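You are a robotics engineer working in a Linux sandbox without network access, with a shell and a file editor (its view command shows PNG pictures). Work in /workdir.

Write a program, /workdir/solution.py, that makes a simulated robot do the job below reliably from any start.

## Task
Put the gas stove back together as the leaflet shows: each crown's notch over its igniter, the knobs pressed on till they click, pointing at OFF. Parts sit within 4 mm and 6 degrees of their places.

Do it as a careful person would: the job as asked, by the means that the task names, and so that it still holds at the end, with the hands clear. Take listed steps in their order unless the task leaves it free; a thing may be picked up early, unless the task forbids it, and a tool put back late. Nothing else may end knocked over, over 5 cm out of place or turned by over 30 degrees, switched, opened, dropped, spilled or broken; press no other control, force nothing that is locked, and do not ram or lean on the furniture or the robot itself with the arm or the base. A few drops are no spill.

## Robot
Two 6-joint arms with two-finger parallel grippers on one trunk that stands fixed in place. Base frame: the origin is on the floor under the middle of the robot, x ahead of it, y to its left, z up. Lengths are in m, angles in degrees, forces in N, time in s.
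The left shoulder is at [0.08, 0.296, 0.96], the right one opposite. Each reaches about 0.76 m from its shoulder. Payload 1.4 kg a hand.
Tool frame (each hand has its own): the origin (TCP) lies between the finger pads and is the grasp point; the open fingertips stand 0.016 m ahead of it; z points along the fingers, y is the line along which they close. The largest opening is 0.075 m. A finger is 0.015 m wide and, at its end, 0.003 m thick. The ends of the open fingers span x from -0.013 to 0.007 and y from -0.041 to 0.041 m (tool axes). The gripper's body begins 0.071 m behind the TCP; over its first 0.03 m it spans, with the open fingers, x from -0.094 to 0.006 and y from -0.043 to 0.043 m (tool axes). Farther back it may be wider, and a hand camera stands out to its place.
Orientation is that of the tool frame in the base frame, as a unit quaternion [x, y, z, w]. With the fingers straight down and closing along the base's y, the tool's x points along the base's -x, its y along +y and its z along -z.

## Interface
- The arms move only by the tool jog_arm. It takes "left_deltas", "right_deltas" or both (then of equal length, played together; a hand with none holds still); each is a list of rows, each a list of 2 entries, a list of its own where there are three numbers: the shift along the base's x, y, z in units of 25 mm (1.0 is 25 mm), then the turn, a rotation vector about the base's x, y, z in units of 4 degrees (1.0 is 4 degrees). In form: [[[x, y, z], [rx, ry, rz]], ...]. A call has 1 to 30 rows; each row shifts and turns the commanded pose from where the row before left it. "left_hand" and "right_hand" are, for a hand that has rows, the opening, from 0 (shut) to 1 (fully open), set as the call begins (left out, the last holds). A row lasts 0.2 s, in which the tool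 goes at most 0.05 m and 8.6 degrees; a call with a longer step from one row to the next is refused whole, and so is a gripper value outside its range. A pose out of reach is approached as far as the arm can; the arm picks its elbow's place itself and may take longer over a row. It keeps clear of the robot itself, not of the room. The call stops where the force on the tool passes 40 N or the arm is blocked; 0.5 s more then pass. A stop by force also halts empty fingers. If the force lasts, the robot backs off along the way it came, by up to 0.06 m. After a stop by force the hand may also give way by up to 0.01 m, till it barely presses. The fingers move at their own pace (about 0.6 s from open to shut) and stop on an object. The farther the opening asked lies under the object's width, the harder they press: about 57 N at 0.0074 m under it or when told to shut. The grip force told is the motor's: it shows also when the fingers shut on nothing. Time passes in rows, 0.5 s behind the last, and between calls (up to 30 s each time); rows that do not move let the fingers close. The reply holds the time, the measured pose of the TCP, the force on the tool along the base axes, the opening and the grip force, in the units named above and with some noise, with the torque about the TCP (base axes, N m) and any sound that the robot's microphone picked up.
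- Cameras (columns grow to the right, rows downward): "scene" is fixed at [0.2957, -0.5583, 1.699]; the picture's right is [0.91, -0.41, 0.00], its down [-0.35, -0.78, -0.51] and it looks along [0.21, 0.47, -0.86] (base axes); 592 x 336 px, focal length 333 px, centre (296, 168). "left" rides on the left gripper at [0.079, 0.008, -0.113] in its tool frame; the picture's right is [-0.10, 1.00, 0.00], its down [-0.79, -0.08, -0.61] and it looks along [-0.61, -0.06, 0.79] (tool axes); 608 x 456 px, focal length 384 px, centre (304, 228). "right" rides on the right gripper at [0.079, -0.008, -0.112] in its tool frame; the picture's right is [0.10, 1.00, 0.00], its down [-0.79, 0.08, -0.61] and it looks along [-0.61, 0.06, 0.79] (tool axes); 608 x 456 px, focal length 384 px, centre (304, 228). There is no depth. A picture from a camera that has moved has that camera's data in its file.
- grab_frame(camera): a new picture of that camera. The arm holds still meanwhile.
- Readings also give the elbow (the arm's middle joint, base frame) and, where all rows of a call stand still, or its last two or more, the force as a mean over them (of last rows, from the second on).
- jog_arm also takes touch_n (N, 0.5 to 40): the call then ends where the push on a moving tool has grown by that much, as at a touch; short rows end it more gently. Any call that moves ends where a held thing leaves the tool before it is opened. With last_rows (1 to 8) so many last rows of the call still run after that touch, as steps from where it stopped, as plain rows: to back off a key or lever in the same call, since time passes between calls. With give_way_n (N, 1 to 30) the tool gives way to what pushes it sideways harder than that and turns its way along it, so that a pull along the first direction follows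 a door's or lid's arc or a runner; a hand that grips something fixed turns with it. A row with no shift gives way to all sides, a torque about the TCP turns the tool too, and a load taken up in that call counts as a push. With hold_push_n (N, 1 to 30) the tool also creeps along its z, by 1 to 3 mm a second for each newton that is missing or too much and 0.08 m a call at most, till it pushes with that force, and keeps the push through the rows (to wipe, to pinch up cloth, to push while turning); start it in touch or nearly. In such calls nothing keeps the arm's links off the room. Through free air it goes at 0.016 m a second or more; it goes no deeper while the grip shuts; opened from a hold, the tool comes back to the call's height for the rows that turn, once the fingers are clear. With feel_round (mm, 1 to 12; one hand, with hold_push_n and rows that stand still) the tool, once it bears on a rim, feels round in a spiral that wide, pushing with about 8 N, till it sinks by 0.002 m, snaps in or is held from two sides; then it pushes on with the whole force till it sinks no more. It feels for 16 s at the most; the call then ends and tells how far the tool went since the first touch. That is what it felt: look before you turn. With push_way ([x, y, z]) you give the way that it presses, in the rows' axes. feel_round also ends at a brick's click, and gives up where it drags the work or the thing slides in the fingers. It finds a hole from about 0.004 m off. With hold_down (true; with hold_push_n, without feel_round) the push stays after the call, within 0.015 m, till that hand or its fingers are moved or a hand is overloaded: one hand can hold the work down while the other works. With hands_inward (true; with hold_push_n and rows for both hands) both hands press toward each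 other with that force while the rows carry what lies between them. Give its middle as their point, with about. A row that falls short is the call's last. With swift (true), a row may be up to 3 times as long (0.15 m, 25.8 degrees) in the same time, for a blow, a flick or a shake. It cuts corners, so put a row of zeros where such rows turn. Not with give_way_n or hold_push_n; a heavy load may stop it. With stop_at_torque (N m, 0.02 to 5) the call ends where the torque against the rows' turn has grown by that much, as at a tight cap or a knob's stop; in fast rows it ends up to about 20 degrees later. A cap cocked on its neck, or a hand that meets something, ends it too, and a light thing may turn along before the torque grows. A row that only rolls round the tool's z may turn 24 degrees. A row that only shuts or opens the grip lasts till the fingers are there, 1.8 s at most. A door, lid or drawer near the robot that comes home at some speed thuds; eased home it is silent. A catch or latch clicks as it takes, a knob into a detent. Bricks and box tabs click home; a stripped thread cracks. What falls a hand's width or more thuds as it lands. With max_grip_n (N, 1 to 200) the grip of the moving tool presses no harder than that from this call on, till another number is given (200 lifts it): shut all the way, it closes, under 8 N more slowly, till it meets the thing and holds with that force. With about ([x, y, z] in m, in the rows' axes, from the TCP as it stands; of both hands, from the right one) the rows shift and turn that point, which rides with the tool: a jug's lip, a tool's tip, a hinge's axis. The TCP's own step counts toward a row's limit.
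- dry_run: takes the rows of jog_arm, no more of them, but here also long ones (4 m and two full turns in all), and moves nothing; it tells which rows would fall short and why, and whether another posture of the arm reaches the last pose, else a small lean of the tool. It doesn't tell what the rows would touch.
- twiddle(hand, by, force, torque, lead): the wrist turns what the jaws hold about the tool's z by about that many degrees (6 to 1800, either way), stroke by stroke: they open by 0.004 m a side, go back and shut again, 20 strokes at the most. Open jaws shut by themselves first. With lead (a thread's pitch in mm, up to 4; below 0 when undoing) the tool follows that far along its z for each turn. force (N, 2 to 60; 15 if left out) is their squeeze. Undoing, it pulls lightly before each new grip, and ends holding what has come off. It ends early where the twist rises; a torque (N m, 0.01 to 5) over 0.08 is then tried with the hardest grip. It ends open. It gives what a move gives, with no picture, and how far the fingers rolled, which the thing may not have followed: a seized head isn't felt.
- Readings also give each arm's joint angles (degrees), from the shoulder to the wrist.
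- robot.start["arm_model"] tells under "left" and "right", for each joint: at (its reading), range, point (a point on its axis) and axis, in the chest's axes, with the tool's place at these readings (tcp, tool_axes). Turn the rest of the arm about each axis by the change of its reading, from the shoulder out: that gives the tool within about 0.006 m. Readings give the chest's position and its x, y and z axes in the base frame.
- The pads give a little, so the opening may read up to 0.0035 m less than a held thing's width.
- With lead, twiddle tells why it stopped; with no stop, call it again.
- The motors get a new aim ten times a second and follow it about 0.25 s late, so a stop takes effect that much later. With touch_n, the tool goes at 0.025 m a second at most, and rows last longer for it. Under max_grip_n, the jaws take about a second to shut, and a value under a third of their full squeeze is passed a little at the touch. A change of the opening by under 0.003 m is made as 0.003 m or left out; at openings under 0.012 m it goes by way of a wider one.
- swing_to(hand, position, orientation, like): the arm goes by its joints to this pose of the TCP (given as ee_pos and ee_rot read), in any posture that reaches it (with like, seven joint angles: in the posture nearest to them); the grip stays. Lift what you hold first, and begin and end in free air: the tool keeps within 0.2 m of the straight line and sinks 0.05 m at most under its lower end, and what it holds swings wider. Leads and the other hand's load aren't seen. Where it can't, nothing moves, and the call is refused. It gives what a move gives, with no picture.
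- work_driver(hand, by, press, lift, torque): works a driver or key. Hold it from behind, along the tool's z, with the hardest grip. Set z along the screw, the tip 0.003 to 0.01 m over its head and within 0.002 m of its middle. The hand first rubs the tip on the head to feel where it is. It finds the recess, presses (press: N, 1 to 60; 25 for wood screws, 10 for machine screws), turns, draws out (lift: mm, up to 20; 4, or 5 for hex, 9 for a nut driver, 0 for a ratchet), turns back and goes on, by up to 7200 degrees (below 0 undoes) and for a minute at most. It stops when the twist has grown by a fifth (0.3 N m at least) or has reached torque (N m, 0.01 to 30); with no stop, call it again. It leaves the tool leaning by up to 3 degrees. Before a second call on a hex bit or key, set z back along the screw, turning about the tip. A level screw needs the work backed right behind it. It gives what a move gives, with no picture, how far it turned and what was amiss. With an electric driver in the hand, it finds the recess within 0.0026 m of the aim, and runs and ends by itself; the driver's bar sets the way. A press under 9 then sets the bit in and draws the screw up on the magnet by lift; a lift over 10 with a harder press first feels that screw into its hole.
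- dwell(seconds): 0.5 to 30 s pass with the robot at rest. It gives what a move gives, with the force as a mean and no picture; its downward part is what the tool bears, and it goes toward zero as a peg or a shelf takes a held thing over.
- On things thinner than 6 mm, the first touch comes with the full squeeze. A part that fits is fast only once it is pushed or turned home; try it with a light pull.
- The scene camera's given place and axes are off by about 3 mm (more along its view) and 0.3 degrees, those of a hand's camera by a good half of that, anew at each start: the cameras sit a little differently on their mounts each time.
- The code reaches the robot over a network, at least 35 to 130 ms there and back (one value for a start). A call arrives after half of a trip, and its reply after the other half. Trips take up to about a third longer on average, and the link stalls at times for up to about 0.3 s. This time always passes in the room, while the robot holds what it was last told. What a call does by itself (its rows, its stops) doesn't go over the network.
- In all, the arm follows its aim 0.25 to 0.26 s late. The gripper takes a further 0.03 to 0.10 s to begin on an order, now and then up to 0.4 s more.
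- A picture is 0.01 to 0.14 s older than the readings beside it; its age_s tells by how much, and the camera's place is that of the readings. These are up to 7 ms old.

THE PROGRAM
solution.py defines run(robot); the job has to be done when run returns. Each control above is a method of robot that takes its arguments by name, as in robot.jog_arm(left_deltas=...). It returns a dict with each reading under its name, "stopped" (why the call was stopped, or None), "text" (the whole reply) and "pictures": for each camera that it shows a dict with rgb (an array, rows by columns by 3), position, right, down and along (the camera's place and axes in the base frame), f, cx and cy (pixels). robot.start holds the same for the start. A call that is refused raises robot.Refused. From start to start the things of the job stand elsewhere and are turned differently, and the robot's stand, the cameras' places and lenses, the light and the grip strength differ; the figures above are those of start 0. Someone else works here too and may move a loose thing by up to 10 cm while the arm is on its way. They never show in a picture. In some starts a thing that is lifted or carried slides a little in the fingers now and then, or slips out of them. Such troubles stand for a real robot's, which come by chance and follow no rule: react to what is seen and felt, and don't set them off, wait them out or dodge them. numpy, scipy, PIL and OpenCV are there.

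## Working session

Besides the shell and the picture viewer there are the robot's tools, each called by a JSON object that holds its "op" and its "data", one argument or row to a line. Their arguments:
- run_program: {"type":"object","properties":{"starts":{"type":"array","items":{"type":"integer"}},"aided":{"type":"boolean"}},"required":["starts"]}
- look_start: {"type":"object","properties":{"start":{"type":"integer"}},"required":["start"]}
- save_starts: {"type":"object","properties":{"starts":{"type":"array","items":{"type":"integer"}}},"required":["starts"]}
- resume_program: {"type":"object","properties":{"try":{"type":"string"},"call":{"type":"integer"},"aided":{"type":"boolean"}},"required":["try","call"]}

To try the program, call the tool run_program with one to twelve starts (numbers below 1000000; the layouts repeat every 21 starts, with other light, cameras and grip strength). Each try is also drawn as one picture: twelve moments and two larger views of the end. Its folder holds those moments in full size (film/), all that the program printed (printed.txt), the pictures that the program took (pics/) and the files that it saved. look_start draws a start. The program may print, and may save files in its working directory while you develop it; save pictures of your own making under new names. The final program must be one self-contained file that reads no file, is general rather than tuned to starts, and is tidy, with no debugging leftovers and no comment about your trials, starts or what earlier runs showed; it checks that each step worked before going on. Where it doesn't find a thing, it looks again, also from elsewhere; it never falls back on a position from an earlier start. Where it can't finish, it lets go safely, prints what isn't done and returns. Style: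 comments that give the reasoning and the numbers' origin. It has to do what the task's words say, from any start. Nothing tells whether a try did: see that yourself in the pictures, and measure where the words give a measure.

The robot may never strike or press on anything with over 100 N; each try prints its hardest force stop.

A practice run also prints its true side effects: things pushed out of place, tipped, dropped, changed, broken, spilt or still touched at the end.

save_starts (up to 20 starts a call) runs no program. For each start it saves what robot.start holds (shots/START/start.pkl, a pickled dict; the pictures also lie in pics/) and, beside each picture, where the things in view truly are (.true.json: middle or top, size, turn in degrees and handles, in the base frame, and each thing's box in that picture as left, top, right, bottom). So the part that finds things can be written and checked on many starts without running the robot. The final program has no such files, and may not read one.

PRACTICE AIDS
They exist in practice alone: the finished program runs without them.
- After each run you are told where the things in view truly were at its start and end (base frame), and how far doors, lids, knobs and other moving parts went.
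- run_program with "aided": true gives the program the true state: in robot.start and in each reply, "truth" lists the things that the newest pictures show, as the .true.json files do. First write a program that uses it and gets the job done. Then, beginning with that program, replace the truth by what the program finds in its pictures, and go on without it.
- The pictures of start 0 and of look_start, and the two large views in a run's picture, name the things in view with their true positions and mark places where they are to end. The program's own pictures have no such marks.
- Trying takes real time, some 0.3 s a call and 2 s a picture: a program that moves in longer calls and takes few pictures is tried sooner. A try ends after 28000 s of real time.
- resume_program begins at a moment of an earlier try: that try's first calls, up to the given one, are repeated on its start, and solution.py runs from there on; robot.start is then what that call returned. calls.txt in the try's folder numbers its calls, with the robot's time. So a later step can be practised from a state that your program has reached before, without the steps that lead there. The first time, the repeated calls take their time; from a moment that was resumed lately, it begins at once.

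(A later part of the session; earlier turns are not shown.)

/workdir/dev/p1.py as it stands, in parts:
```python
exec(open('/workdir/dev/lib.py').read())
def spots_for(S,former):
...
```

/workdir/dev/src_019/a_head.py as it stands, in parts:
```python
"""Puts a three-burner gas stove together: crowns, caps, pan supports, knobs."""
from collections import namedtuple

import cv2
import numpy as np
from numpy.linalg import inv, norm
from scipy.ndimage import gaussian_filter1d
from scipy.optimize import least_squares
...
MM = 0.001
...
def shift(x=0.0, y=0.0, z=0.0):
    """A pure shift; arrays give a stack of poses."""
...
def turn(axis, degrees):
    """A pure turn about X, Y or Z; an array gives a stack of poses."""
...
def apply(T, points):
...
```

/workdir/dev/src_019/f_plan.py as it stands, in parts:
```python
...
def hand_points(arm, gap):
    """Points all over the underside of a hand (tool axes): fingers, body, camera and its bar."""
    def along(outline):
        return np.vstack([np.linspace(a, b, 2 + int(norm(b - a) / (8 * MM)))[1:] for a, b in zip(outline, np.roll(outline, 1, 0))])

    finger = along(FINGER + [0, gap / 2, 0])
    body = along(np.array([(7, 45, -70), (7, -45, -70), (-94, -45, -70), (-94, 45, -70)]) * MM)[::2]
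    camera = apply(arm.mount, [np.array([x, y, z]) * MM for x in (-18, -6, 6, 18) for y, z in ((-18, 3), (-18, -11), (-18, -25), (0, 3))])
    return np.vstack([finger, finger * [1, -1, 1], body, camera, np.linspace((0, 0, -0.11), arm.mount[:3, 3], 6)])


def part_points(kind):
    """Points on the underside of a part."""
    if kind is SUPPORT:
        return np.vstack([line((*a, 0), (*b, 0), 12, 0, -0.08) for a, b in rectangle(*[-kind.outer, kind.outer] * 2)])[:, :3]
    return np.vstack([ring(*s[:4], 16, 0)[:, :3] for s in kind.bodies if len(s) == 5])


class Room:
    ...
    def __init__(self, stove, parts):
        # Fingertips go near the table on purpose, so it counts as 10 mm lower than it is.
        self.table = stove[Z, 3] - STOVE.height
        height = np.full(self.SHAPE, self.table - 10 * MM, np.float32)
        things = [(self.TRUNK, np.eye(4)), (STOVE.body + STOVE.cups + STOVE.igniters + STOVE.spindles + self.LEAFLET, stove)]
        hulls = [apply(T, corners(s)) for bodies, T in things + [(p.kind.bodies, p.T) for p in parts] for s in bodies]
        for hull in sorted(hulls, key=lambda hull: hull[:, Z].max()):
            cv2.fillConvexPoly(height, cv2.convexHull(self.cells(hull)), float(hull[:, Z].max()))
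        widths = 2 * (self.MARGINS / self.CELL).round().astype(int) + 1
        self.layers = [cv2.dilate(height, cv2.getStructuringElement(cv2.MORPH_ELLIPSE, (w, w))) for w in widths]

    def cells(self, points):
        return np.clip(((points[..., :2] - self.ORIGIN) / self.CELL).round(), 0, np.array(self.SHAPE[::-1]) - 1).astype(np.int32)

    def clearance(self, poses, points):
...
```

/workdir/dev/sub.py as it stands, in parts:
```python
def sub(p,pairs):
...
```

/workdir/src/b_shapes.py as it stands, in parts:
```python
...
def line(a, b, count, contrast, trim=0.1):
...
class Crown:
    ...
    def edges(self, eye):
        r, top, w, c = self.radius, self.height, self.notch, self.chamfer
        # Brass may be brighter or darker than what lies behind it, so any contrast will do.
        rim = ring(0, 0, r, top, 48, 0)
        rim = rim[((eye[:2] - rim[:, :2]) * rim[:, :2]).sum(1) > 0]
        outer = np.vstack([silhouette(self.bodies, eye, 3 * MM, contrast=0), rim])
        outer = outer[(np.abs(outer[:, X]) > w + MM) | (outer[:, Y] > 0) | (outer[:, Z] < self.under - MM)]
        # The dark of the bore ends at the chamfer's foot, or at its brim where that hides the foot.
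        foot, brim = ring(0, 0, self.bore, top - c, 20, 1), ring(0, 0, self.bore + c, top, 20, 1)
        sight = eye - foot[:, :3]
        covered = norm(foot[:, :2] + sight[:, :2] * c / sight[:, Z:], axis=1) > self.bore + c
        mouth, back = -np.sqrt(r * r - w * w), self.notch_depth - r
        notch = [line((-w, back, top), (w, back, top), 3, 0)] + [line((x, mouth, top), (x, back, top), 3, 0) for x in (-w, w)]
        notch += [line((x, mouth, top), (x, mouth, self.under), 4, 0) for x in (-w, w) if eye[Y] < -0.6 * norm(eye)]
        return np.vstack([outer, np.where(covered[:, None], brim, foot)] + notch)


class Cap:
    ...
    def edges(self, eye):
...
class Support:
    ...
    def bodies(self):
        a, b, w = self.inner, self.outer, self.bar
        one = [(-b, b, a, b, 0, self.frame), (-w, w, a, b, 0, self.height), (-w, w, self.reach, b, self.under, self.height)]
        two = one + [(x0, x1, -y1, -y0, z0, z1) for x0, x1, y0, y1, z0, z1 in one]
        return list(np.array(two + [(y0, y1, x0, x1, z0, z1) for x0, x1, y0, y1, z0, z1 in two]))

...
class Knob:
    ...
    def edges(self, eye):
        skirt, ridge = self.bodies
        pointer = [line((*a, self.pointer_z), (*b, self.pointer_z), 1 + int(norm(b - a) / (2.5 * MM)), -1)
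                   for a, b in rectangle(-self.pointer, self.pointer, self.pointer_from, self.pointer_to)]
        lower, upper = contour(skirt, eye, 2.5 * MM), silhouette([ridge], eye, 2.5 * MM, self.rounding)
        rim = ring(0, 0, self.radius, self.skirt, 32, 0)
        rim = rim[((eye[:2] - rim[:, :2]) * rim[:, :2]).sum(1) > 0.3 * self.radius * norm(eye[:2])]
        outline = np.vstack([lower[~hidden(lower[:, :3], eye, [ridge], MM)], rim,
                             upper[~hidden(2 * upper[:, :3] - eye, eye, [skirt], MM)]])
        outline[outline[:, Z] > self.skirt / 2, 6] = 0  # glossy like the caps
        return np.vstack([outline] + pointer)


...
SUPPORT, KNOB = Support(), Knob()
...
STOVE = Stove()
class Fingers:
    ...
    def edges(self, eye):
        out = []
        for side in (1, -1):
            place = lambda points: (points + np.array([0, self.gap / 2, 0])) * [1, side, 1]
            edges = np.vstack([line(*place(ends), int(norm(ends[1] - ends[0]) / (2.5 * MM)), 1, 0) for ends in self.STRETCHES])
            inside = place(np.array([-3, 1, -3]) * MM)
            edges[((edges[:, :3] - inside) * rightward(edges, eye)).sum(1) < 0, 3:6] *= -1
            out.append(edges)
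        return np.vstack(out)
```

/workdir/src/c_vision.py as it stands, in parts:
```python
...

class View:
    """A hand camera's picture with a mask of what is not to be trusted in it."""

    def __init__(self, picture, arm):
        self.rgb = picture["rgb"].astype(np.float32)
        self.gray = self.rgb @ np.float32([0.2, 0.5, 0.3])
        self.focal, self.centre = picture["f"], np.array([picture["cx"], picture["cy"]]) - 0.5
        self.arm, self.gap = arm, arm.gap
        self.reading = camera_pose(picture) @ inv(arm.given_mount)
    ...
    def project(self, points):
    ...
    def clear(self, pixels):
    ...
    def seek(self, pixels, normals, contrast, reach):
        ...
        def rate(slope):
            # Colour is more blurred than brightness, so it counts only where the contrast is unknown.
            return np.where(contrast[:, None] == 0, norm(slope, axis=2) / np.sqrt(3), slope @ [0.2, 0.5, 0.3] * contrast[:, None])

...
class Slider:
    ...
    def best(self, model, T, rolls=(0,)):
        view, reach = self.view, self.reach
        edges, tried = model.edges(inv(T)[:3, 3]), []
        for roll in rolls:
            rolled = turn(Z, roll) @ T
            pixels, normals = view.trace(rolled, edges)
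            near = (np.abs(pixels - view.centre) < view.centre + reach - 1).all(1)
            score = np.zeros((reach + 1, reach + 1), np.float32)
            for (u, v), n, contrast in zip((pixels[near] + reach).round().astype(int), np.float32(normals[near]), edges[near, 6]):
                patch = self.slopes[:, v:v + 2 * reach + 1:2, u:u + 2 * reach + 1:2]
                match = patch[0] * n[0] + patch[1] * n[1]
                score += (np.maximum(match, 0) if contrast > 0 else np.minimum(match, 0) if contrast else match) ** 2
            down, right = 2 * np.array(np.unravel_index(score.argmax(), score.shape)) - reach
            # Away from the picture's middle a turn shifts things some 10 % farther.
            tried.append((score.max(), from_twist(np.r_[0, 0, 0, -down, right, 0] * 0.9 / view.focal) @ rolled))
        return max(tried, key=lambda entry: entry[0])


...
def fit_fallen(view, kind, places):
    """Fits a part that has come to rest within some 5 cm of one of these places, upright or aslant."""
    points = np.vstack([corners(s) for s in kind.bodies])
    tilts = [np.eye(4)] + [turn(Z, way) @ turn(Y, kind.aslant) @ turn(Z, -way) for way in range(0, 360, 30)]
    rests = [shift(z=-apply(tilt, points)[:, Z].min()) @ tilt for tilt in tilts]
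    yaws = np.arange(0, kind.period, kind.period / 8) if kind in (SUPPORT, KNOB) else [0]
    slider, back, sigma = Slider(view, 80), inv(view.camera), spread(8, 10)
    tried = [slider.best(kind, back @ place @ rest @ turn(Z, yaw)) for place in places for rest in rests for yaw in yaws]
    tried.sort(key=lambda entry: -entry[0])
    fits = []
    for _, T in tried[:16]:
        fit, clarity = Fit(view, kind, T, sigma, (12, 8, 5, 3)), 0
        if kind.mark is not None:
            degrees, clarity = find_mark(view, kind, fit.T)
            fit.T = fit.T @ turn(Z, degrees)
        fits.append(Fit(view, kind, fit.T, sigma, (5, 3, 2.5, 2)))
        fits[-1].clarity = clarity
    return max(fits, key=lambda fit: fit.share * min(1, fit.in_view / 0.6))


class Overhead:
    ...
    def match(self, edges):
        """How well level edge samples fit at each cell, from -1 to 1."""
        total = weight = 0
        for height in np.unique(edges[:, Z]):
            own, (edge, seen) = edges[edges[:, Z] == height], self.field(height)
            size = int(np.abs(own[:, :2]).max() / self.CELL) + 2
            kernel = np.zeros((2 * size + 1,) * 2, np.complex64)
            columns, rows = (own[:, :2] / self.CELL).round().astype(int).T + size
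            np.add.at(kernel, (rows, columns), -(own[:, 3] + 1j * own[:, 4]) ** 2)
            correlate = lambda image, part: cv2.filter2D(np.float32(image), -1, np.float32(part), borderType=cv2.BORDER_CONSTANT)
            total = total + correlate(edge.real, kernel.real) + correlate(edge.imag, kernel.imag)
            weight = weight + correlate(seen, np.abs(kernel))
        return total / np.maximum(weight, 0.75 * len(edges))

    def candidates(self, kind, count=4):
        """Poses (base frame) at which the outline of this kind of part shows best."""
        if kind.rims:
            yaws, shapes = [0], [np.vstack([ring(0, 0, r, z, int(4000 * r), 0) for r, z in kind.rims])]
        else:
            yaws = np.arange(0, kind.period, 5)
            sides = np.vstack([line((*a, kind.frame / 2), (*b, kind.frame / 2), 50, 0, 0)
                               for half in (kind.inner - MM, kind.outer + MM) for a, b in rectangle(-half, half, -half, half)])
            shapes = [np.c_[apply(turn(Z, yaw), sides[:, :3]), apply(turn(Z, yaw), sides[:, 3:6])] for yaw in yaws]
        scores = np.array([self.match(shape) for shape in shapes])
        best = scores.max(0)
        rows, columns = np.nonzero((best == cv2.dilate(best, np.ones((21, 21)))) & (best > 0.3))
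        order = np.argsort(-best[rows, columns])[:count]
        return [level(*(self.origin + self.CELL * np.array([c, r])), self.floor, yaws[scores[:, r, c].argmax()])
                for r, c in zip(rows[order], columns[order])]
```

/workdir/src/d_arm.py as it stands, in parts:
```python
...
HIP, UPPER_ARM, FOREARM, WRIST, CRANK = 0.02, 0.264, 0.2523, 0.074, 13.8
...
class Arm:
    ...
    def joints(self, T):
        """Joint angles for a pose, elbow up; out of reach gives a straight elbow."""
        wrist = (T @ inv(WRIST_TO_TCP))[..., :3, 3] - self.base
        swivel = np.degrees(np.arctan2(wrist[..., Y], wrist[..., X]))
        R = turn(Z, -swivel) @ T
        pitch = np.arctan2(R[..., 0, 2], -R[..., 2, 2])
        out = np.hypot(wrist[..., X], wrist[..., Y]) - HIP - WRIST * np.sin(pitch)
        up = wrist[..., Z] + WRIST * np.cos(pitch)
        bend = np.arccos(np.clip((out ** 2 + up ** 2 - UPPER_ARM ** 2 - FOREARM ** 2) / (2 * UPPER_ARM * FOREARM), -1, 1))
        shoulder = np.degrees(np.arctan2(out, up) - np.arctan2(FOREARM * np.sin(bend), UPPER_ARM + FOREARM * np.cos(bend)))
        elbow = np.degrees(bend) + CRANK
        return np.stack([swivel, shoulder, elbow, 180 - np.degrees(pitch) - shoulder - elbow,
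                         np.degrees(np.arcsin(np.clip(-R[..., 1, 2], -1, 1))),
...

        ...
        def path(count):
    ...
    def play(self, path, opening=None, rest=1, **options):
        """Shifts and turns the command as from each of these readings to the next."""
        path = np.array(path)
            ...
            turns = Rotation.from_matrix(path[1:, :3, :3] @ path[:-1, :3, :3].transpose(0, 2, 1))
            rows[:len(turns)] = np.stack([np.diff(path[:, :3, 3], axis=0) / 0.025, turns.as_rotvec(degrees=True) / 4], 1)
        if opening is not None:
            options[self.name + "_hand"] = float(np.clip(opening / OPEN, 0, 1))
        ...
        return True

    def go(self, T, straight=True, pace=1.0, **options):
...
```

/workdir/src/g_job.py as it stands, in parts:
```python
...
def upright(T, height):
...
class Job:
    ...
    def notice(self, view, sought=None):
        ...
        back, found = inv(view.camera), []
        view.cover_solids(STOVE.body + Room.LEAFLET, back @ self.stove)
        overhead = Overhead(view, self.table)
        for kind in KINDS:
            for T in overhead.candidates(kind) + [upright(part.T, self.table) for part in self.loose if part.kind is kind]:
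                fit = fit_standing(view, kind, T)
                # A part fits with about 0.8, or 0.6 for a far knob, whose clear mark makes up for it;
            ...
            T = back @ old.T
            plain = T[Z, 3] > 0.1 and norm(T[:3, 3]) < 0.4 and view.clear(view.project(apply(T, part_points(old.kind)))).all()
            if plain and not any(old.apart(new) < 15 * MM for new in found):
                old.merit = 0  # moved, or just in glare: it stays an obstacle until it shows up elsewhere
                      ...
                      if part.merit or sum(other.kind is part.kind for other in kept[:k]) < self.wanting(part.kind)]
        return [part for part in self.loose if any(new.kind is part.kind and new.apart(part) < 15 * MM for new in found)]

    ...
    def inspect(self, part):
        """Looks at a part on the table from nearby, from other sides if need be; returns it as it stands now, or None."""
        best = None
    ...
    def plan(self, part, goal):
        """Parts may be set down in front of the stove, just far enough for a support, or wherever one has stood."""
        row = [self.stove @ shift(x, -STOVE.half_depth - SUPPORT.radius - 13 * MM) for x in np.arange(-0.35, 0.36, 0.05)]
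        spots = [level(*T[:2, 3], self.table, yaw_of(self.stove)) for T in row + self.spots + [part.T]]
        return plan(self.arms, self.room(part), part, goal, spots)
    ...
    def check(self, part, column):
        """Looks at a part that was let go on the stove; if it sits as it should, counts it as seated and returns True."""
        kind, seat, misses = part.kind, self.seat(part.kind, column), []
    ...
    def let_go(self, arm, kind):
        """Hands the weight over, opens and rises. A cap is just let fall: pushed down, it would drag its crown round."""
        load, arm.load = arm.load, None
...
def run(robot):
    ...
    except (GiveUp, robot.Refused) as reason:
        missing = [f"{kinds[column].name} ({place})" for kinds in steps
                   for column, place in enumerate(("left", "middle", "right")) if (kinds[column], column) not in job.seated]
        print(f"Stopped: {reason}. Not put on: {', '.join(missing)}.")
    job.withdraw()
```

```bash
cd /workdir; python3 dev/build.py final; cp solution.py dev/before_wrap.py; python3 - <<'EOF'
exec(open('/workdir/dev/sub.py').read())
def brk(p,items):
    s=open('/workdir/'+p).read()
    for before,after,col in items:
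        a=before+' '+after
        assert s.count(a)==1,(p,a,s.count(a))
        s=s.replace(a,before+'\n'+' '*col+after)
    open('/workdir/'+p,'w').write(s)
sub('src/b_shapes.py',[("notch = [line((-w, back, top), (w, back, top), 3, 0)] + [line(","notch = [line((-w, back, top), (w, back, top), 3, 0)]\n        notch += [line(")])
brk('src/b_shapes.py',[("(-w, w, a, b, 0, self.height),","(-w, w, self.reach",15),("(2.5 * MM)), 1, 0)","for ends in self.STRETCHES",31)])
brk('src/c_vision.py',[("/ np.sqrt(3),","slope @ [0.2",28),("for (u, v), n, contrast in zip((pixels[near] + reach).round().astype(int),","np.float32(normals",43),
 ("rest @ turn(Z, yaw))","for place in places",13),("for half in (kind.inner - MM, kind.outer + MM)","for a, b in rectangle",31)])
sub('src/c_vision.py',[('''            correlate = lambda image, part: cv2.filter2D(np.float32(image), -1, np.float32(part), borderType=cv2.BORDER_CONSTANT)
''',''),('''class View:''','''def correlate(image, kernel):
    return cv2.filter2D(np.float32(image), -1, np.float32(kernel), borderType=cv2.BORDER_CONSTANT)


class View:''')])
sub('src/d_arm.py',[('''        bend = np.arccos(np.clip((out ** 2 + up ** 2 - UPPER_ARM ** 2 - FOREARM ** 2) / (2 * UPPER_ARM * FOREARM), -1, 1))
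        shoulder = np.degrees(np.arctan2(out, up) - np.arctan2(FOREARM * np.sin(bend), UPPER_ARM + FOREARM * np.cos(bend)))
''','''        cosine = (out ** 2 + up ** 2 - UPPER_ARM ** 2 - FOREARM ** 2) / (2 * UPPER_ARM * FOREARM)
        bend = np.arccos(np.clip(cosine, -1, 1))
        lift = np.arctan2(FOREARM * np.sin(bend), UPPER_ARM + FOREARM * np.cos(bend))
        shoulder = np.degrees(np.arctan2(out, up) - lift)
'''),('''            rows[:len(turns)] = np.stack([np.diff(path[:, :3, 3], axis=0) / 0.025, turns.as_rotvec(degrees=True) / 4], 1)
''','''            rows[:len(turns), 0] = np.diff(path[:, :3, 3], axis=0) / 0.025
            rows[:len(turns), 1] = turns.as_rotvec(degrees=True) / 4
''')])
brk('src/f_plan.py',[("(8 * MM)))[1:]","for a, b in zip(outline",26),("for x in (-18, -6, 6, 18)","for y, z in",31),("12, 0, -0.08)","for a, b in rectangle",26),("things = [(self.TRUNK, np.eye(4)),","(STOVE.body",18)])
sub('src/f_plan.py',[('''        return np.clip(((points[..., :2] - self.ORIGIN) / self.CELL).round(), 0, np.array(self.SHAPE[::-1]) - 1).astype(np.int32)
''','''        cells = ((points[..., :2] - self.ORIGIN) / self.CELL).round()
        return np.clip(cells, 0, np.array(self.SHAPE[::-1]) - 1).astype(np.int32)
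''')])
sub('src/g_job.py',[('''            for T in overhead.candidates(kind) + [upright(part.T, self.table) for part in self.loose if part.kind is kind]:
''','''            known = [upright(part.T, self.table) for part in self.loose if part.kind is kind]
            for T in overhead.candidates(kind) + known:
'''),('''            plain = T[Z, 3] > 0.1 and norm(T[:3, 3]) < 0.4 and view.clear(view.project(apply(T, part_points(old.kind)))).all()
''','''            pixels = view.project(apply(T, part_points(old.kind)))
            plain = T[Z, 3] > 0.1 and norm(T[:3, 3]) < 0.4 and view.clear(pixels).all()
'''),('from nearby, from other sides if need be; returns it as it stands now, or None.','from nearby, from several sides if need be; returns it as seen, or None.'),
('''        row = [self.stove @ shift(x, -STOVE.half_depth - SUPPORT.radius - 13 * MM) for x in np.arange(-0.35, 0.36, 0.05)]
''','''        ahead = STOVE.half_depth + SUPPORT.radius + 13 * MM
        row = [self.stove @ shift(x, -ahead) for x in np.arange(-0.35, 0.36, 0.05)]
'''),('that was let go on the stove; if it sits as it should, counts it as seated and returns True.','that was let go on the stove; if it sits right, counts it as seated and returns True.'),
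('Hands the weight over, opens and rises. A cap is just let fall: pushed down, it would drag its crown round.','Sheds the weight, opens and rises. A cap is just let fall: pushed down, it would turn its crown.'),
('''        missing = [f"{kinds[column].name} ({place})" for kinds in steps
                   for column, place in enumerate(("left", "middle", "right")) if (kinds[column], column) not in job.seated]
''','''        missing = [f"{kinds[column].name} ({place})"
                   for kinds in steps for column, place in enumerate(("left", "middle", "right"))
                   if (kinds[column], column) not in job.seated]
''')])
brk('src/g_job.py',[("return [part for part in self.loose","if any(new.kind",16)])
sub('src/a_head.py',[('''"""Puts a three-burner gas stove together: crowns, caps, pan supports, knobs."""''',
'''"""Puts a three-burner gas stove together: crowns, caps, pan supports, knobs.

The arms are soft and stand some degrees off what they read, while the seats have 1 to 2 mm of
play. So all poses come from the hand cameras, by laying models of the things on the pictures'
edges. The stove first serves to calibrate both arms. Then each part is found, gripped, aimed by
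pictures that show it together with the stove, lowered in, and looked at once it is let go.
"""''')])
EOF
python3 dev/build.py final; awk 'length>120' solution.py | wc -l; export OMP_NUM_THREADS=1; timeout 100 python3 dev/p1.py 8; timeout 100 python3 dev/y6.py /tmp/d.pkl 020_start8 && echo ok; cp solution.py dev/final_1.py
```

```text
1578 lines
1607 lines
0
8 l50/8 r45/7 r50/8 l50/8 r45/7 r50/8 l50/7[76] r50/7[60] r50/11[46] l30/7 l0/15>r25 r0/17>r30 9s
ok
```

```bash
cd /workdir; ls; wc -l solution.py; cmp solution.py dev/final_1.py && echo same; ls runs | tail -10
```

```text
dev
pics
runs
shots
solution.py
src
start0
1607 solution.py
same
019_start15
019_start22
019_start23
019_start25
019_start26
019_start29
020_start15
020_start8
021_start12
021_start8
```

{"op": "run_program", "data": {
  "starts": [21,24,27,28,30],
  "aided": false
}}

```text
start 21: the program ran to its end; ended at 1503 s after 834 calls; force stops 0; side effects: none; picture: runs/022_start21/film.png
truly, at the start (base frame, m): gas stove middle [0.606, -0.025, 0.776], turned -89.0 degrees; large burner crown middle [0.409, -0.073, 0.751], turned 120.0 degrees; large burner cap middle [0.351, -0.289, 0.746], turned -155.0 degrees; square pan support middle [0.567, 0.274, 0.762], turned -107.0 degrees; small burner crown middle [0.497, -0.438, 0.751], turned -48.0 degrees; small burner cap middle [0.558, -0.338, 0.746], turned -106.0 degrees; square pan support middle [0.399, 0.328, 0.762], turned 168.0 degrees; medium burner crown middle [0.443, -0.288, 0.751], turned 15.0 degrees; medium burner cap middle [0.612, -0.417, 0.746], turned 108.0 degrees; square pan support middle [0.776, -0.377, 0.762], turned 156.0 degrees; control knob middle [0.388, 0.04, 0.751], turned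 -122.0 degrees; control knob middle [0.366, -0.175, 0.751], turned 142.0 degrees; control knob middle [0.526, 0.456, 0.751], turned -103.0 degrees
truly, at the end (base frame, m): gas stove middle [0.607, -0.025, 0.776], turned -89.0 degrees; large burner crown middle [0.626, 0.111, 0.805], turned -90.0 degrees; large burner cap middle [0.626, 0.112, 0.816], turned -93.0 degrees; square pan support middle [0.627, 0.11, 0.814], turned -89.0 degrees; small burner crown middle [0.628, -0.024, 0.805], turned -89.0 degrees; small burner cap middle [0.628, -0.025, 0.816], turned -76.0 degrees; square pan support middle [0.63, -0.159, 0.814], turned 91.0 degrees; medium burner crown middle [0.63, -0.159, 0.805], turned -89.0 degrees; medium burner cap middle [0.629, -0.159, 0.816], turned 128.0 degrees; square pan support middle [0.628, -0.025, 0.814], turned -179.0 degrees; control knob middle [0.516, 0.109, 0.812], turned -90.0 degrees; control knob middle [0.52, -0.161, 0.812], turned -89.0 degrees; control knob middle [0.518, -0.026, 0.812], turned -90.0 degrees
The stove is put together.

start 24: the program ran to its end; ended at 1007 s after 486 calls; force stops 0; side effects: none; picture: runs/022_start24/film.png
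truly, at the start (base frame, m): gas stove middle [0.601, -0.025, 0.776], turned -82.0 degrees; large burner crown middle [0.377, 0.067, 0.751], turned 117.0 degrees; large burner cap middle [0.412, -0.299, 0.746], turned -86.0 degrees; square pan support middle [0.617, 0.403, 0.762], turned -67.0 degrees; small burner crown middle [0.55, -0.386, 0.751], turned -104.0 degrees; small burner cap middle [0.41, -0.479, 0.746], turned -121.0 degrees; square pan support middle [0.449, 0.368, 0.762], turned 120.0 degrees; medium burner crown middle [0.539, -0.296, 0.751], turned 103.0 degrees; medium burner cap middle [0.382, -0.101, 0.746], turned 126.0 degrees; square pan support middle [0.685, -0.39, 0.762], turned 134.0 degrees; control knob middle [0.519, 0.248, 0.751], turned 106.0 degrees; control knob middle [0.395, -0.183, 0.751], turned -129.0 degrees; control knob middle [0.506, 0.481, 0.751], turned -94.0 degrees
truly, at the end (base frame, m): gas stove middle [0.601, -0.025, 0.776], turned -82.0 degrees; large burner crown middle [0.603, 0.113, 0.805], turned -82.0 degrees; large burner cap middle [0.412, -0.299, 0.746], turned -86.0 degrees; square pan support middle [0.617, 0.403, 0.762], turned -67.0 degrees; small burner crown middle [0.625, -0.022, 0.808], turned -112.0 degrees; small burner cap middle [0.41, -0.479, 0.746], turned -121.0 degrees; square pan support middle [0.449, 0.368, 0.762], turned 120.0 degrees; medium burner crown middle [0.64, -0.155, 0.805], turned -82.0 degrees; medium burner cap middle [0.382, -0.101, 0.746], turned 126.0 degrees; square pan support middle [0.685, -0.39, 0.762], turned 134.0 degrees; control knob middle [0.519, 0.248, 0.751], turned 106.0 degrees; control knob middle [0.395, -0.183, 0.751], turned -129.0 degrees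; control knob middle [0.506, 0.481, 0.751], turned -94.0 degrees
The medium crown slipped out.
The small crown slipped out.
The small crown slipped out.
The small crown does not sit right.
Stopped: no small crown was found. Not put on: small crown (middle), large cap (left), small cap (middle), medium cap (right), pan support (left), pan support (middle), pan support (right), knob (left), knob (middle), knob (right).

start 27: the program ran to its end; ended at 1297 s after 722 calls; force stops 0; side effects: none; picture: runs/022_start27/film.png
truly, at the start (base frame, m): gas stove middle [0.598, -0.004, 0.776], turned -92.0 degrees; large burner crown middle [0.406, 0.076, 0.751], turned -40.0 degrees; large burner cap middle [0.389, -0.059, 0.746], turned -21.0 degrees; square pan support middle [0.656, 0.357, 0.762], turned 91.0 degrees; small burner crown middle [0.391, -0.423, 0.751], turned 68.0 degrees; small burner cap middle [0.565, -0.311, 0.746], turned 177.0 degrees; square pan support middle [0.396, 0.373, 0.762], turned -4.0 degrees; medium burner crown middle [0.428, -0.308, 0.751], turned 6.0 degrees; medium burner cap middle [0.41, -0.167, 0.746], turned 147.0 degrees; square pan support middle [0.661, -0.422, 0.762], turned 7.0 degrees; control knob middle [0.515, 0.255, 0.751], turned 164.0 degrees; control knob middle [0.36, -0.238, 0.751], turned 100.0 degrees; control knob middle [0.507, 0.481, 0.751], turned -98.0 degrees
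truly, at the end (base frame, m): gas stove middle [0.598, -0.004, 0.776], turned -92.0 degrees; large burner crown middle [0.624, 0.131, 0.805], turned -92.0 degrees; large burner cap middle [0.625, 0.131, 0.816], turned 57.0 degrees; square pan support middle [0.624, 0.13, 0.814], turned 88.0 degrees; small burner crown middle [0.619, -0.004, 0.805], turned -91.0 degrees; small burner cap middle [0.618, -0.004, 0.816], turned -150.0 degrees; square pan support middle [0.619, -0.004, 0.814], turned -2.0 degrees; medium burner crown middle [0.614, -0.14, 0.805], turned -92.0 degrees; medium burner cap middle [0.614, -0.141, 0.816], turned 142.0 degrees; square pan support middle [0.614, -0.14, 0.814], turned -2.0 degrees; control knob middle [0.51, -0.001, 0.812], turned -93.0 degrees; control knob middle [0.504, -0.135, 0.812], turned -92.0 degrees; control knob middle [0.515, 0.134, 0.812], turned -92.0 degrees
The stove is put together.

start 28: the program ran to its end; ended at 1302 s after 742 calls; force stops 0; side effects: none; picture: runs/022_start28/film.png
truly, at the start (base frame, m): gas stove middle [0.599, 0.003, 0.776], turned -90.0 degrees; large burner crown middle [0.363, 0.073, 0.751], turned 88.0 degrees; large burner cap middle [0.368, -0.071, 0.746], turned -98.0 degrees; square pan support middle [0.593, 0.373, 0.762], turned -144.0 degrees; small burner crown middle [0.543, -0.408, 0.751], turned -13.0 degrees; small burner cap middle [0.465, -0.426, 0.746], turned -175.0 degrees; square pan support middle [0.388, 0.405, 0.762], turned -156.0 degrees; medium burner crown middle [0.451, -0.311, 0.751], turned -49.0 degrees; medium burner cap middle [0.37, -0.381, 0.746], turned 76.0 degrees; square pan support middle [0.658, -0.345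, 0.762], turned -75.0 degrees; control knob middle [0.424, 0.203, 0.751], turned -76.0 degrees; control knob middle [0.377, -0.284, 0.751], turned 14.0 degrees; control knob middle [0.517, 0.255, 0.751], turned -111.0 degrees
truly, at the end (base frame, m): gas stove middle [0.6, 0.003, 0.776], turned -90.0 degrees; large burner crown middle [0.622, 0.139, 0.805], turned -90.0 degrees; large burner cap middle [0.622, 0.14, 0.816], turned -8.0 degrees; square pan support middle [0.621, 0.139, 0.814], turned 180.0 degrees; small burner crown middle [0.621, 0.002, 0.805], turned -90.0 degrees; small burner cap middle [0.62, 0.002, 0.816], turned -125.0 degrees; square pan support middle [0.621, 0.004, 0.814], turned 180.0 degrees; medium burner crown middle [0.62, -0.131, 0.805], turned -90.0 degrees; medium burner cap middle [0.62, -0.131, 0.816], turned 83.0 degrees; square pan support middle [0.62, -0.133, 0.814], turned -90.0 degrees; control knob middle [0.512, 0.139, 0.812], turned -91.0 degrees; control knob middle [0.51, -0.131, 0.812], turned -90.0 degrees; control knob middle [0.511, 0.004, 0.812], turned -91.0 degrees
The stove is put together.

start 30: the program ran to its end; ended at 1214 s after 681 calls; force stops 0; side effects: none; picture: runs/022_start30/film.png
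truly, at the start (base frame, m): gas stove middle [0.612, -0.006, 0.776], turned -96.0 degrees; large burner crown middle [0.393, -0.012, 0.751], turned 124.0 degrees; large burner cap middle [0.393, -0.117, 0.746], turned 86.0 degrees; square pan support middle [0.697, 0.309, 0.762], turned 13.0 degrees; small burner crown middle [0.505, -0.374, 0.751], turned -141.0 degrees; small burner cap middle [0.411, -0.387, 0.746], turned -100.0 degrees; square pan support middle [0.469, 0.29, 0.762], turned -90.0 degrees; medium burner crown middle [0.478, -0.268, 0.751], turned 1.0 degrees; medium burner cap middle [0.399, -0.272, 0.746], turned 6.0 degrees; square pan support middle [0.633, -0.39, 0.762], turned 135.0 degrees; control knob middle [0.392, 0.106, 0.751], turned 132.0 degrees; control knob middle [0.383, -0.201, 0.751], turned -130.0 degrees; control knob middle [0.501, 0.427, 0.751], turned -52.0 degrees
truly, at the end (base frame, m): gas stove middle [0.612, -0.006, 0.776], turned -96.0 degrees; large burner crown middle [0.648, 0.127, 0.805], turned -96.0 degrees; large burner cap middle [0.648, 0.128, 0.816], turned 161.0 degrees; square pan support middle [0.632, -0.009, 0.814], turned -6.0 degrees; small burner crown middle [0.635, -0.009, 0.805], turned -99.0 degrees; small burner cap middle [0.636, -0.01, 0.816], turned -29.0 degrees; square pan support middle [0.648, 0.126, 0.814], turned -96.0 degrees; medium burner crown middle [0.618, -0.142, 0.805], turned -96.0 degrees; medium burner cap middle [0.617, -0.143, 0.816], turned 13.0 degrees; square pan support middle [0.618, -0.142, 0.814], turned 174.0 degrees; control knob middle [0.524, 0.004, 0.812], turned -97.0 degrees; control knob middle [0.509, -0.13, 0.812], turned -97.0 degrees; control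 knob middle [0.539, 0.138, 0.812], turned -97.0 degrees
The stove is put together.
```

View /workdir/runs/022_start24/film.png

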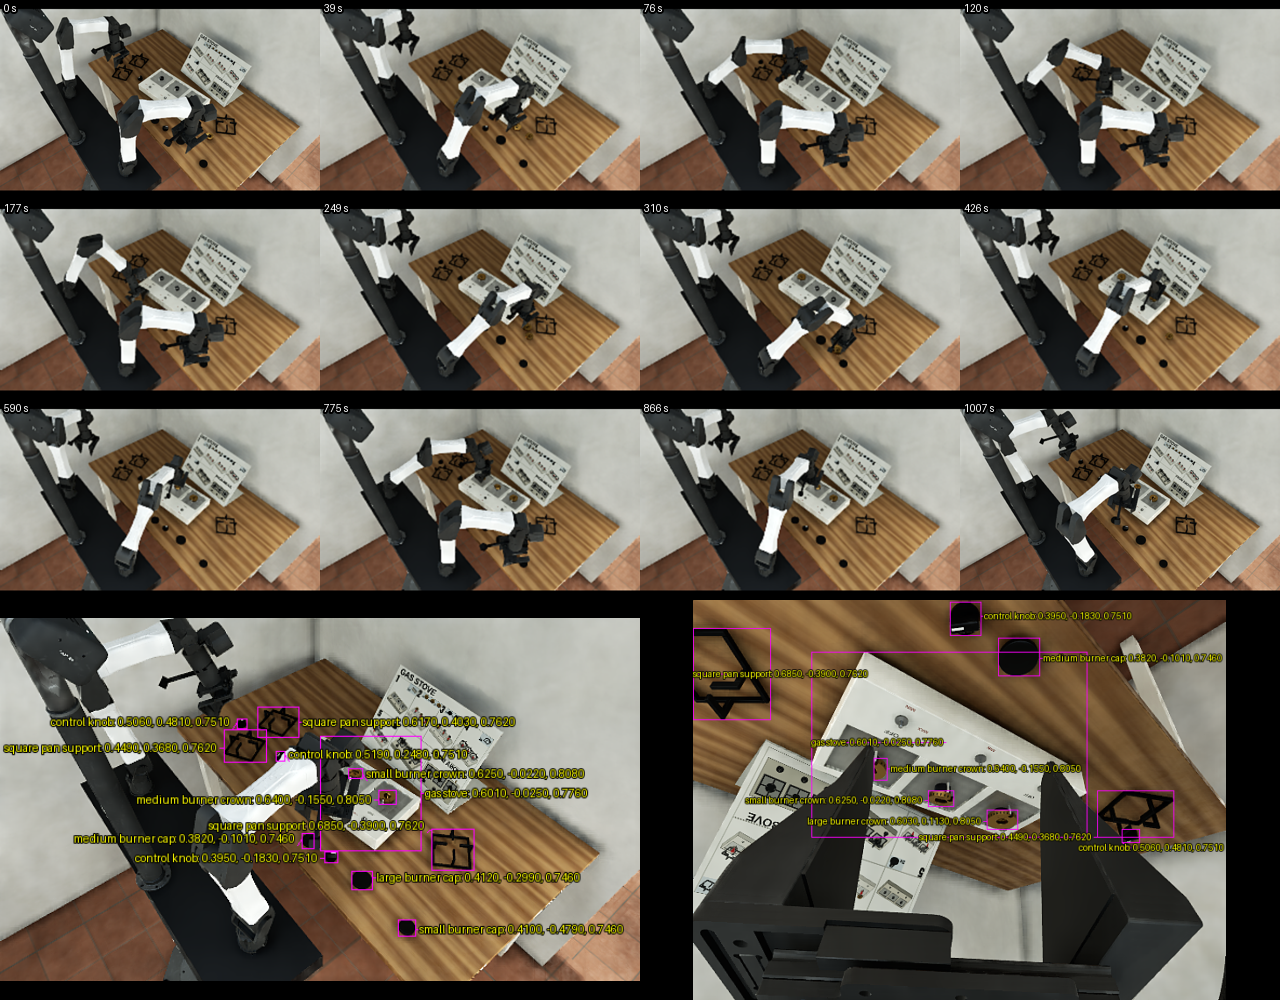

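```bash
cd /workdir; ls runs/022_start24 runs/022_start24/pics | head -30; ls runs/022_start24/pics | wc -l; cat runs/022_start24/printed.txt; wc -l src/*.py; cat dev/y3.py; cat dev/ov2.py; cat dev/trace.py
```

```text
runs/022_start24:
calls.txt
film
film.png
pics
printed.txt
solution.py

runs/022_start24/pics:
000_left.json
000_left.png
000_right.json
000_right.png
000_scene.json
000_scene.png
004_right.json
004_right.png
007_right.json
007_right.png
009_right.json
009_right.png
012_right.json
012_right.png
014_right.json
014_right.png
017_right.json
017_right.png
020_right.json
020_right.png
023_right.json
298
The medium crown slipped out.
The small crown slipped out.
The small crown slipped out.
The small crown does not sit right.
Stopped: no small crown was found. Not put on: small crown (middle), large cap (left), small cap (middle), medium cap (right), pan support (left), pan support (middle), pan support (right), knob (left), knob (middle), knob (right).
   98 src/a_head.py
  293 src/b_shapes.py
  295 src/c_vision.py
  224 src/d_arm.py
   50 src/e_world.py
  168 src/f_plan.py
  479 src/g_job.py
 1607 total
exec(open('/workdir/dev/lib.py').read())
L,arms,V,S,N=job_views(sys.argv[1]); A=arms[sys.argv[2]]
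tr={i:(C,R) for i,C,R in track(L,A)}
for i in range(int(sys.argv[3]),int(sys.argv[4])+1):
    n,a,r=L[i]
    if i in tr:
        C,R=tr[i]; rows=np.array(a[A.name+'_deltas'])
        print(i,len(rows),'sum',(rows[:,0].sum(0)*25).round(1),'true',(A.true(R)[:3,3]*1000).round(1),'cmd-read',((C-R)[:3,3]*1000).round(1),'q',A.joints(R).round(),'F',r[A.name+'_force'],{k:v for k,v in r.items() if k in('stopped','heard') and v or 'reach' in k})
    else: print(i,n,{k:v for k,v in a.items() if 'deltas' not in k})
exec(open('/workdir/dev/lib.py').read())
# ov2.py cols scale crop RUN:id,id ...
cols=int(sys.argv[1]); scale=float(sys.argv[2]); crop=None if sys.argv[3]=='-' else tuple(map(int,sys.argv[3].split(','))); ims=[]
for a in sys.argv[4:]:
    run,ids=a.split(':'); L,arms,V,S,N=job_views(run)
    for i in ids.split(','):
        i=min(V,key=lambda k:abs(k-int(i)-.1)); ims.append(overlay(V[i],scale=scale,crop=crop))
grid(ims,cols)

# ---- dev trace
_TXT=[]
def say(*a):
    _TXT.append('[%d] '%(len(LOG.log)-1)+' '.join(str(x) for x in a))
def _f(T): return '(%.1f %.1f %.1f | %.1f %.1f %.1f)'%(*(T[:3,3]*1000),*np.degrees(to_twist(T)[3:]))
def _wrap(cls,name,after=None,before=None):
    f=getattr(cls,name)
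    def g(*a,**k):
        b=before(*a,**k) if before else None
        r=f(*a,**k)
        if after: after(r,b,*a,**k)
        return r
    setattr(cls,name,g)
def _state(job):
    LOG.notes.append(('cal',job.stove,{A.name:(A.errors.copy(),A.mount) for A in job.arms},len(LOG.log)-1))
_wrap(Job,'find_stove',lambda r,b,job:(_state(job),say('stove',_f(job.stove),[(p.kind.name[:9],round(p.merit,2)) for p in job.loose],len(job.loose))))
_wrap(Job,'secure',None,lambda job,kind,column:say('== secure',kind.name,column))
_wrap(Job,'mount',None,lambda job,kind,column:say('== mount',kind.name,column))
def _pick_b(job,part,m): _INS['n']=0; say('pick',m.arm.name,'lean %.0f'%np.degrees(np.arccos(-m.grip[2,2])),_f(part.T),'clarity %.2f cost %.0f'%(part.clarity,m.cost),'askew %.0f'%yaw_of(m.approach@inv(m.grip)),'q',m.arm.joints(part.T@m.approach).round())
_wrap(Job,'pick',lambda r,b,job,part,m:say('picked',_f(m.grip@m.arm.held),'gap',m.arm.gap),_pick_b)
_LASTFIT=[]
_wrap(Fit,'__init__',lambda r,b,f,view,model,T,*a,**k:(_LASTFIT.append(f),_LASTFIT.__delitem__(slice(0,-12))))
_wrap(Arm,'look',lambda v,b,arm:setattr(v,'i',len(LOG.log)-1))
def _refit(r,T0,job,view,part,*a,**k):
    sh=r or max(f.share for f in _LASTFIT[-2:]); say('  refit',bool(r),'%.2f'%sh,_f(inv(T0)@part.T)); LOG.notes.append(('fit',view.i,part.kind.name,inv(view.camera)@T0,inv(view.camera)@part.T,sh))
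_wrap(Job,'refit',_refit,lambda job,view,part,*a,**k:part.T)
_INS={}
def _sin(r,b,job,view,load,last=None):
    f=max(_LASTFIT[-4:],key=lambda f:f.share); P=level(*load.T[:3,3],yaw_of(job.stove))
    say('  stove %.2f %d'%(f.share,f.seen),_f(inv(P)@r@P)); LOG.notes.append(('fit',view.i,'stove',inv(view.camera)@job.stove,f.T,f.share))
    if last is not None: _INS['fix']=r; _INS['n']+=1; _aim(view.arm)
_wrap(Job,'correction',_sin)
def _sl(r,b,job,arm):
    if _INS.get('n')==2: _INS['n']=0; _aim(arm)
_wrap(Job,'sight_load',_sl)
def _low(r,b,arm,T,**k):
    P=shift(*T[:3,3]); say('  lower %.1f'%(r*1000),'calls',len(LOG.log)-1-b,_f(inv(P)@arm.pose@inv(T)@P),'F',arm.force)
_wrap(Arm,'lower',_low,lambda *a,**k:len(LOG.log)-1)
def _play(r,b,arm,*a,**k):
    if not r and not arm.reply['stopped']: say('  !! reach')
    if 'heard' in arm.reply: say('  heard',arm.reply['heard'],'F',arm.force)
_wrap(Arm,'note',lambda r,b,arm,reply:reply.get('stopped') and say('  !! stop',reply['stopped'][:70]))
_wrap(Arm,'play',_play)
_wrap(Job,'check',lambda r,b,job,part,c:say('check',part.kind.name,r,_f(inv(job.seat(part.kind,c))@part.T),'aimed',_f(inv(job.seat(part.kind,c))@b)),lambda job,part,c:part.T)
_wrap(Job,'find_fallen',lambda r,b,job,part:say('fallen',part.kind.name,_f(b),'->',r and _f(r.T)),lambda job,part:part.T)
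_wrap(Job,'put_back',None,lambda job,arm,kind:say('put back',bool(arm.load)))
_wrap(Arm,'relax',lambda r,b,arm:say('  relaxed F',arm.force))
_ff=fit_fallen
def fit_fallen(view,kind,places):
    r=_ff(view,kind,places); say('  fallen fit %.2f %.2f'%(r.share,r.in_view),_f(view.camera@r.T)); LOG.notes.append(('fit',view.i,kind.name,r.T,r.T,r.share)); return r
def _aim(arm):
    r=_INS['fix']@_INS['seat']; H=turn(Z,yaw_of(arm.pose@turn(Y,180))); P=shift(*r[:3,3])@H; say('  aim: part off',_f(inv(P)@arm.load.T@inv(r)@P))
_wrap(Job,'insert',None,lambda job,arm,seat:_INS.update(n=0,seat=seat) or say('insert q',arm.joints(seat@inv(arm.held)).round()))
_wrap(Job,'set_down',None,lambda job,arm,spot:say('set down',_f(spot)))
_wrap(Arm,'press',lambda r,b,arm,n:say('  press',n,'F',arm.force,_f(inv(shift(*b[:3,3]))@arm.pose@inv(b)@shift(*b[:3,3]))),lambda arm,n:arm.pose)
_wrap(Arm,'rise',lambda r,b,arm,n:say('  rise',_f(inv(shift(*b[:3,3]))@arm.pose@inv(b)@shift(*b[:3,3]))),lambda arm,n:arm.pose)
_run0=run
def run(robot):
    try: _run0(robot)
    finally: open('trace.txt','w').write('\n'.join(_TXT)+'\n')
```

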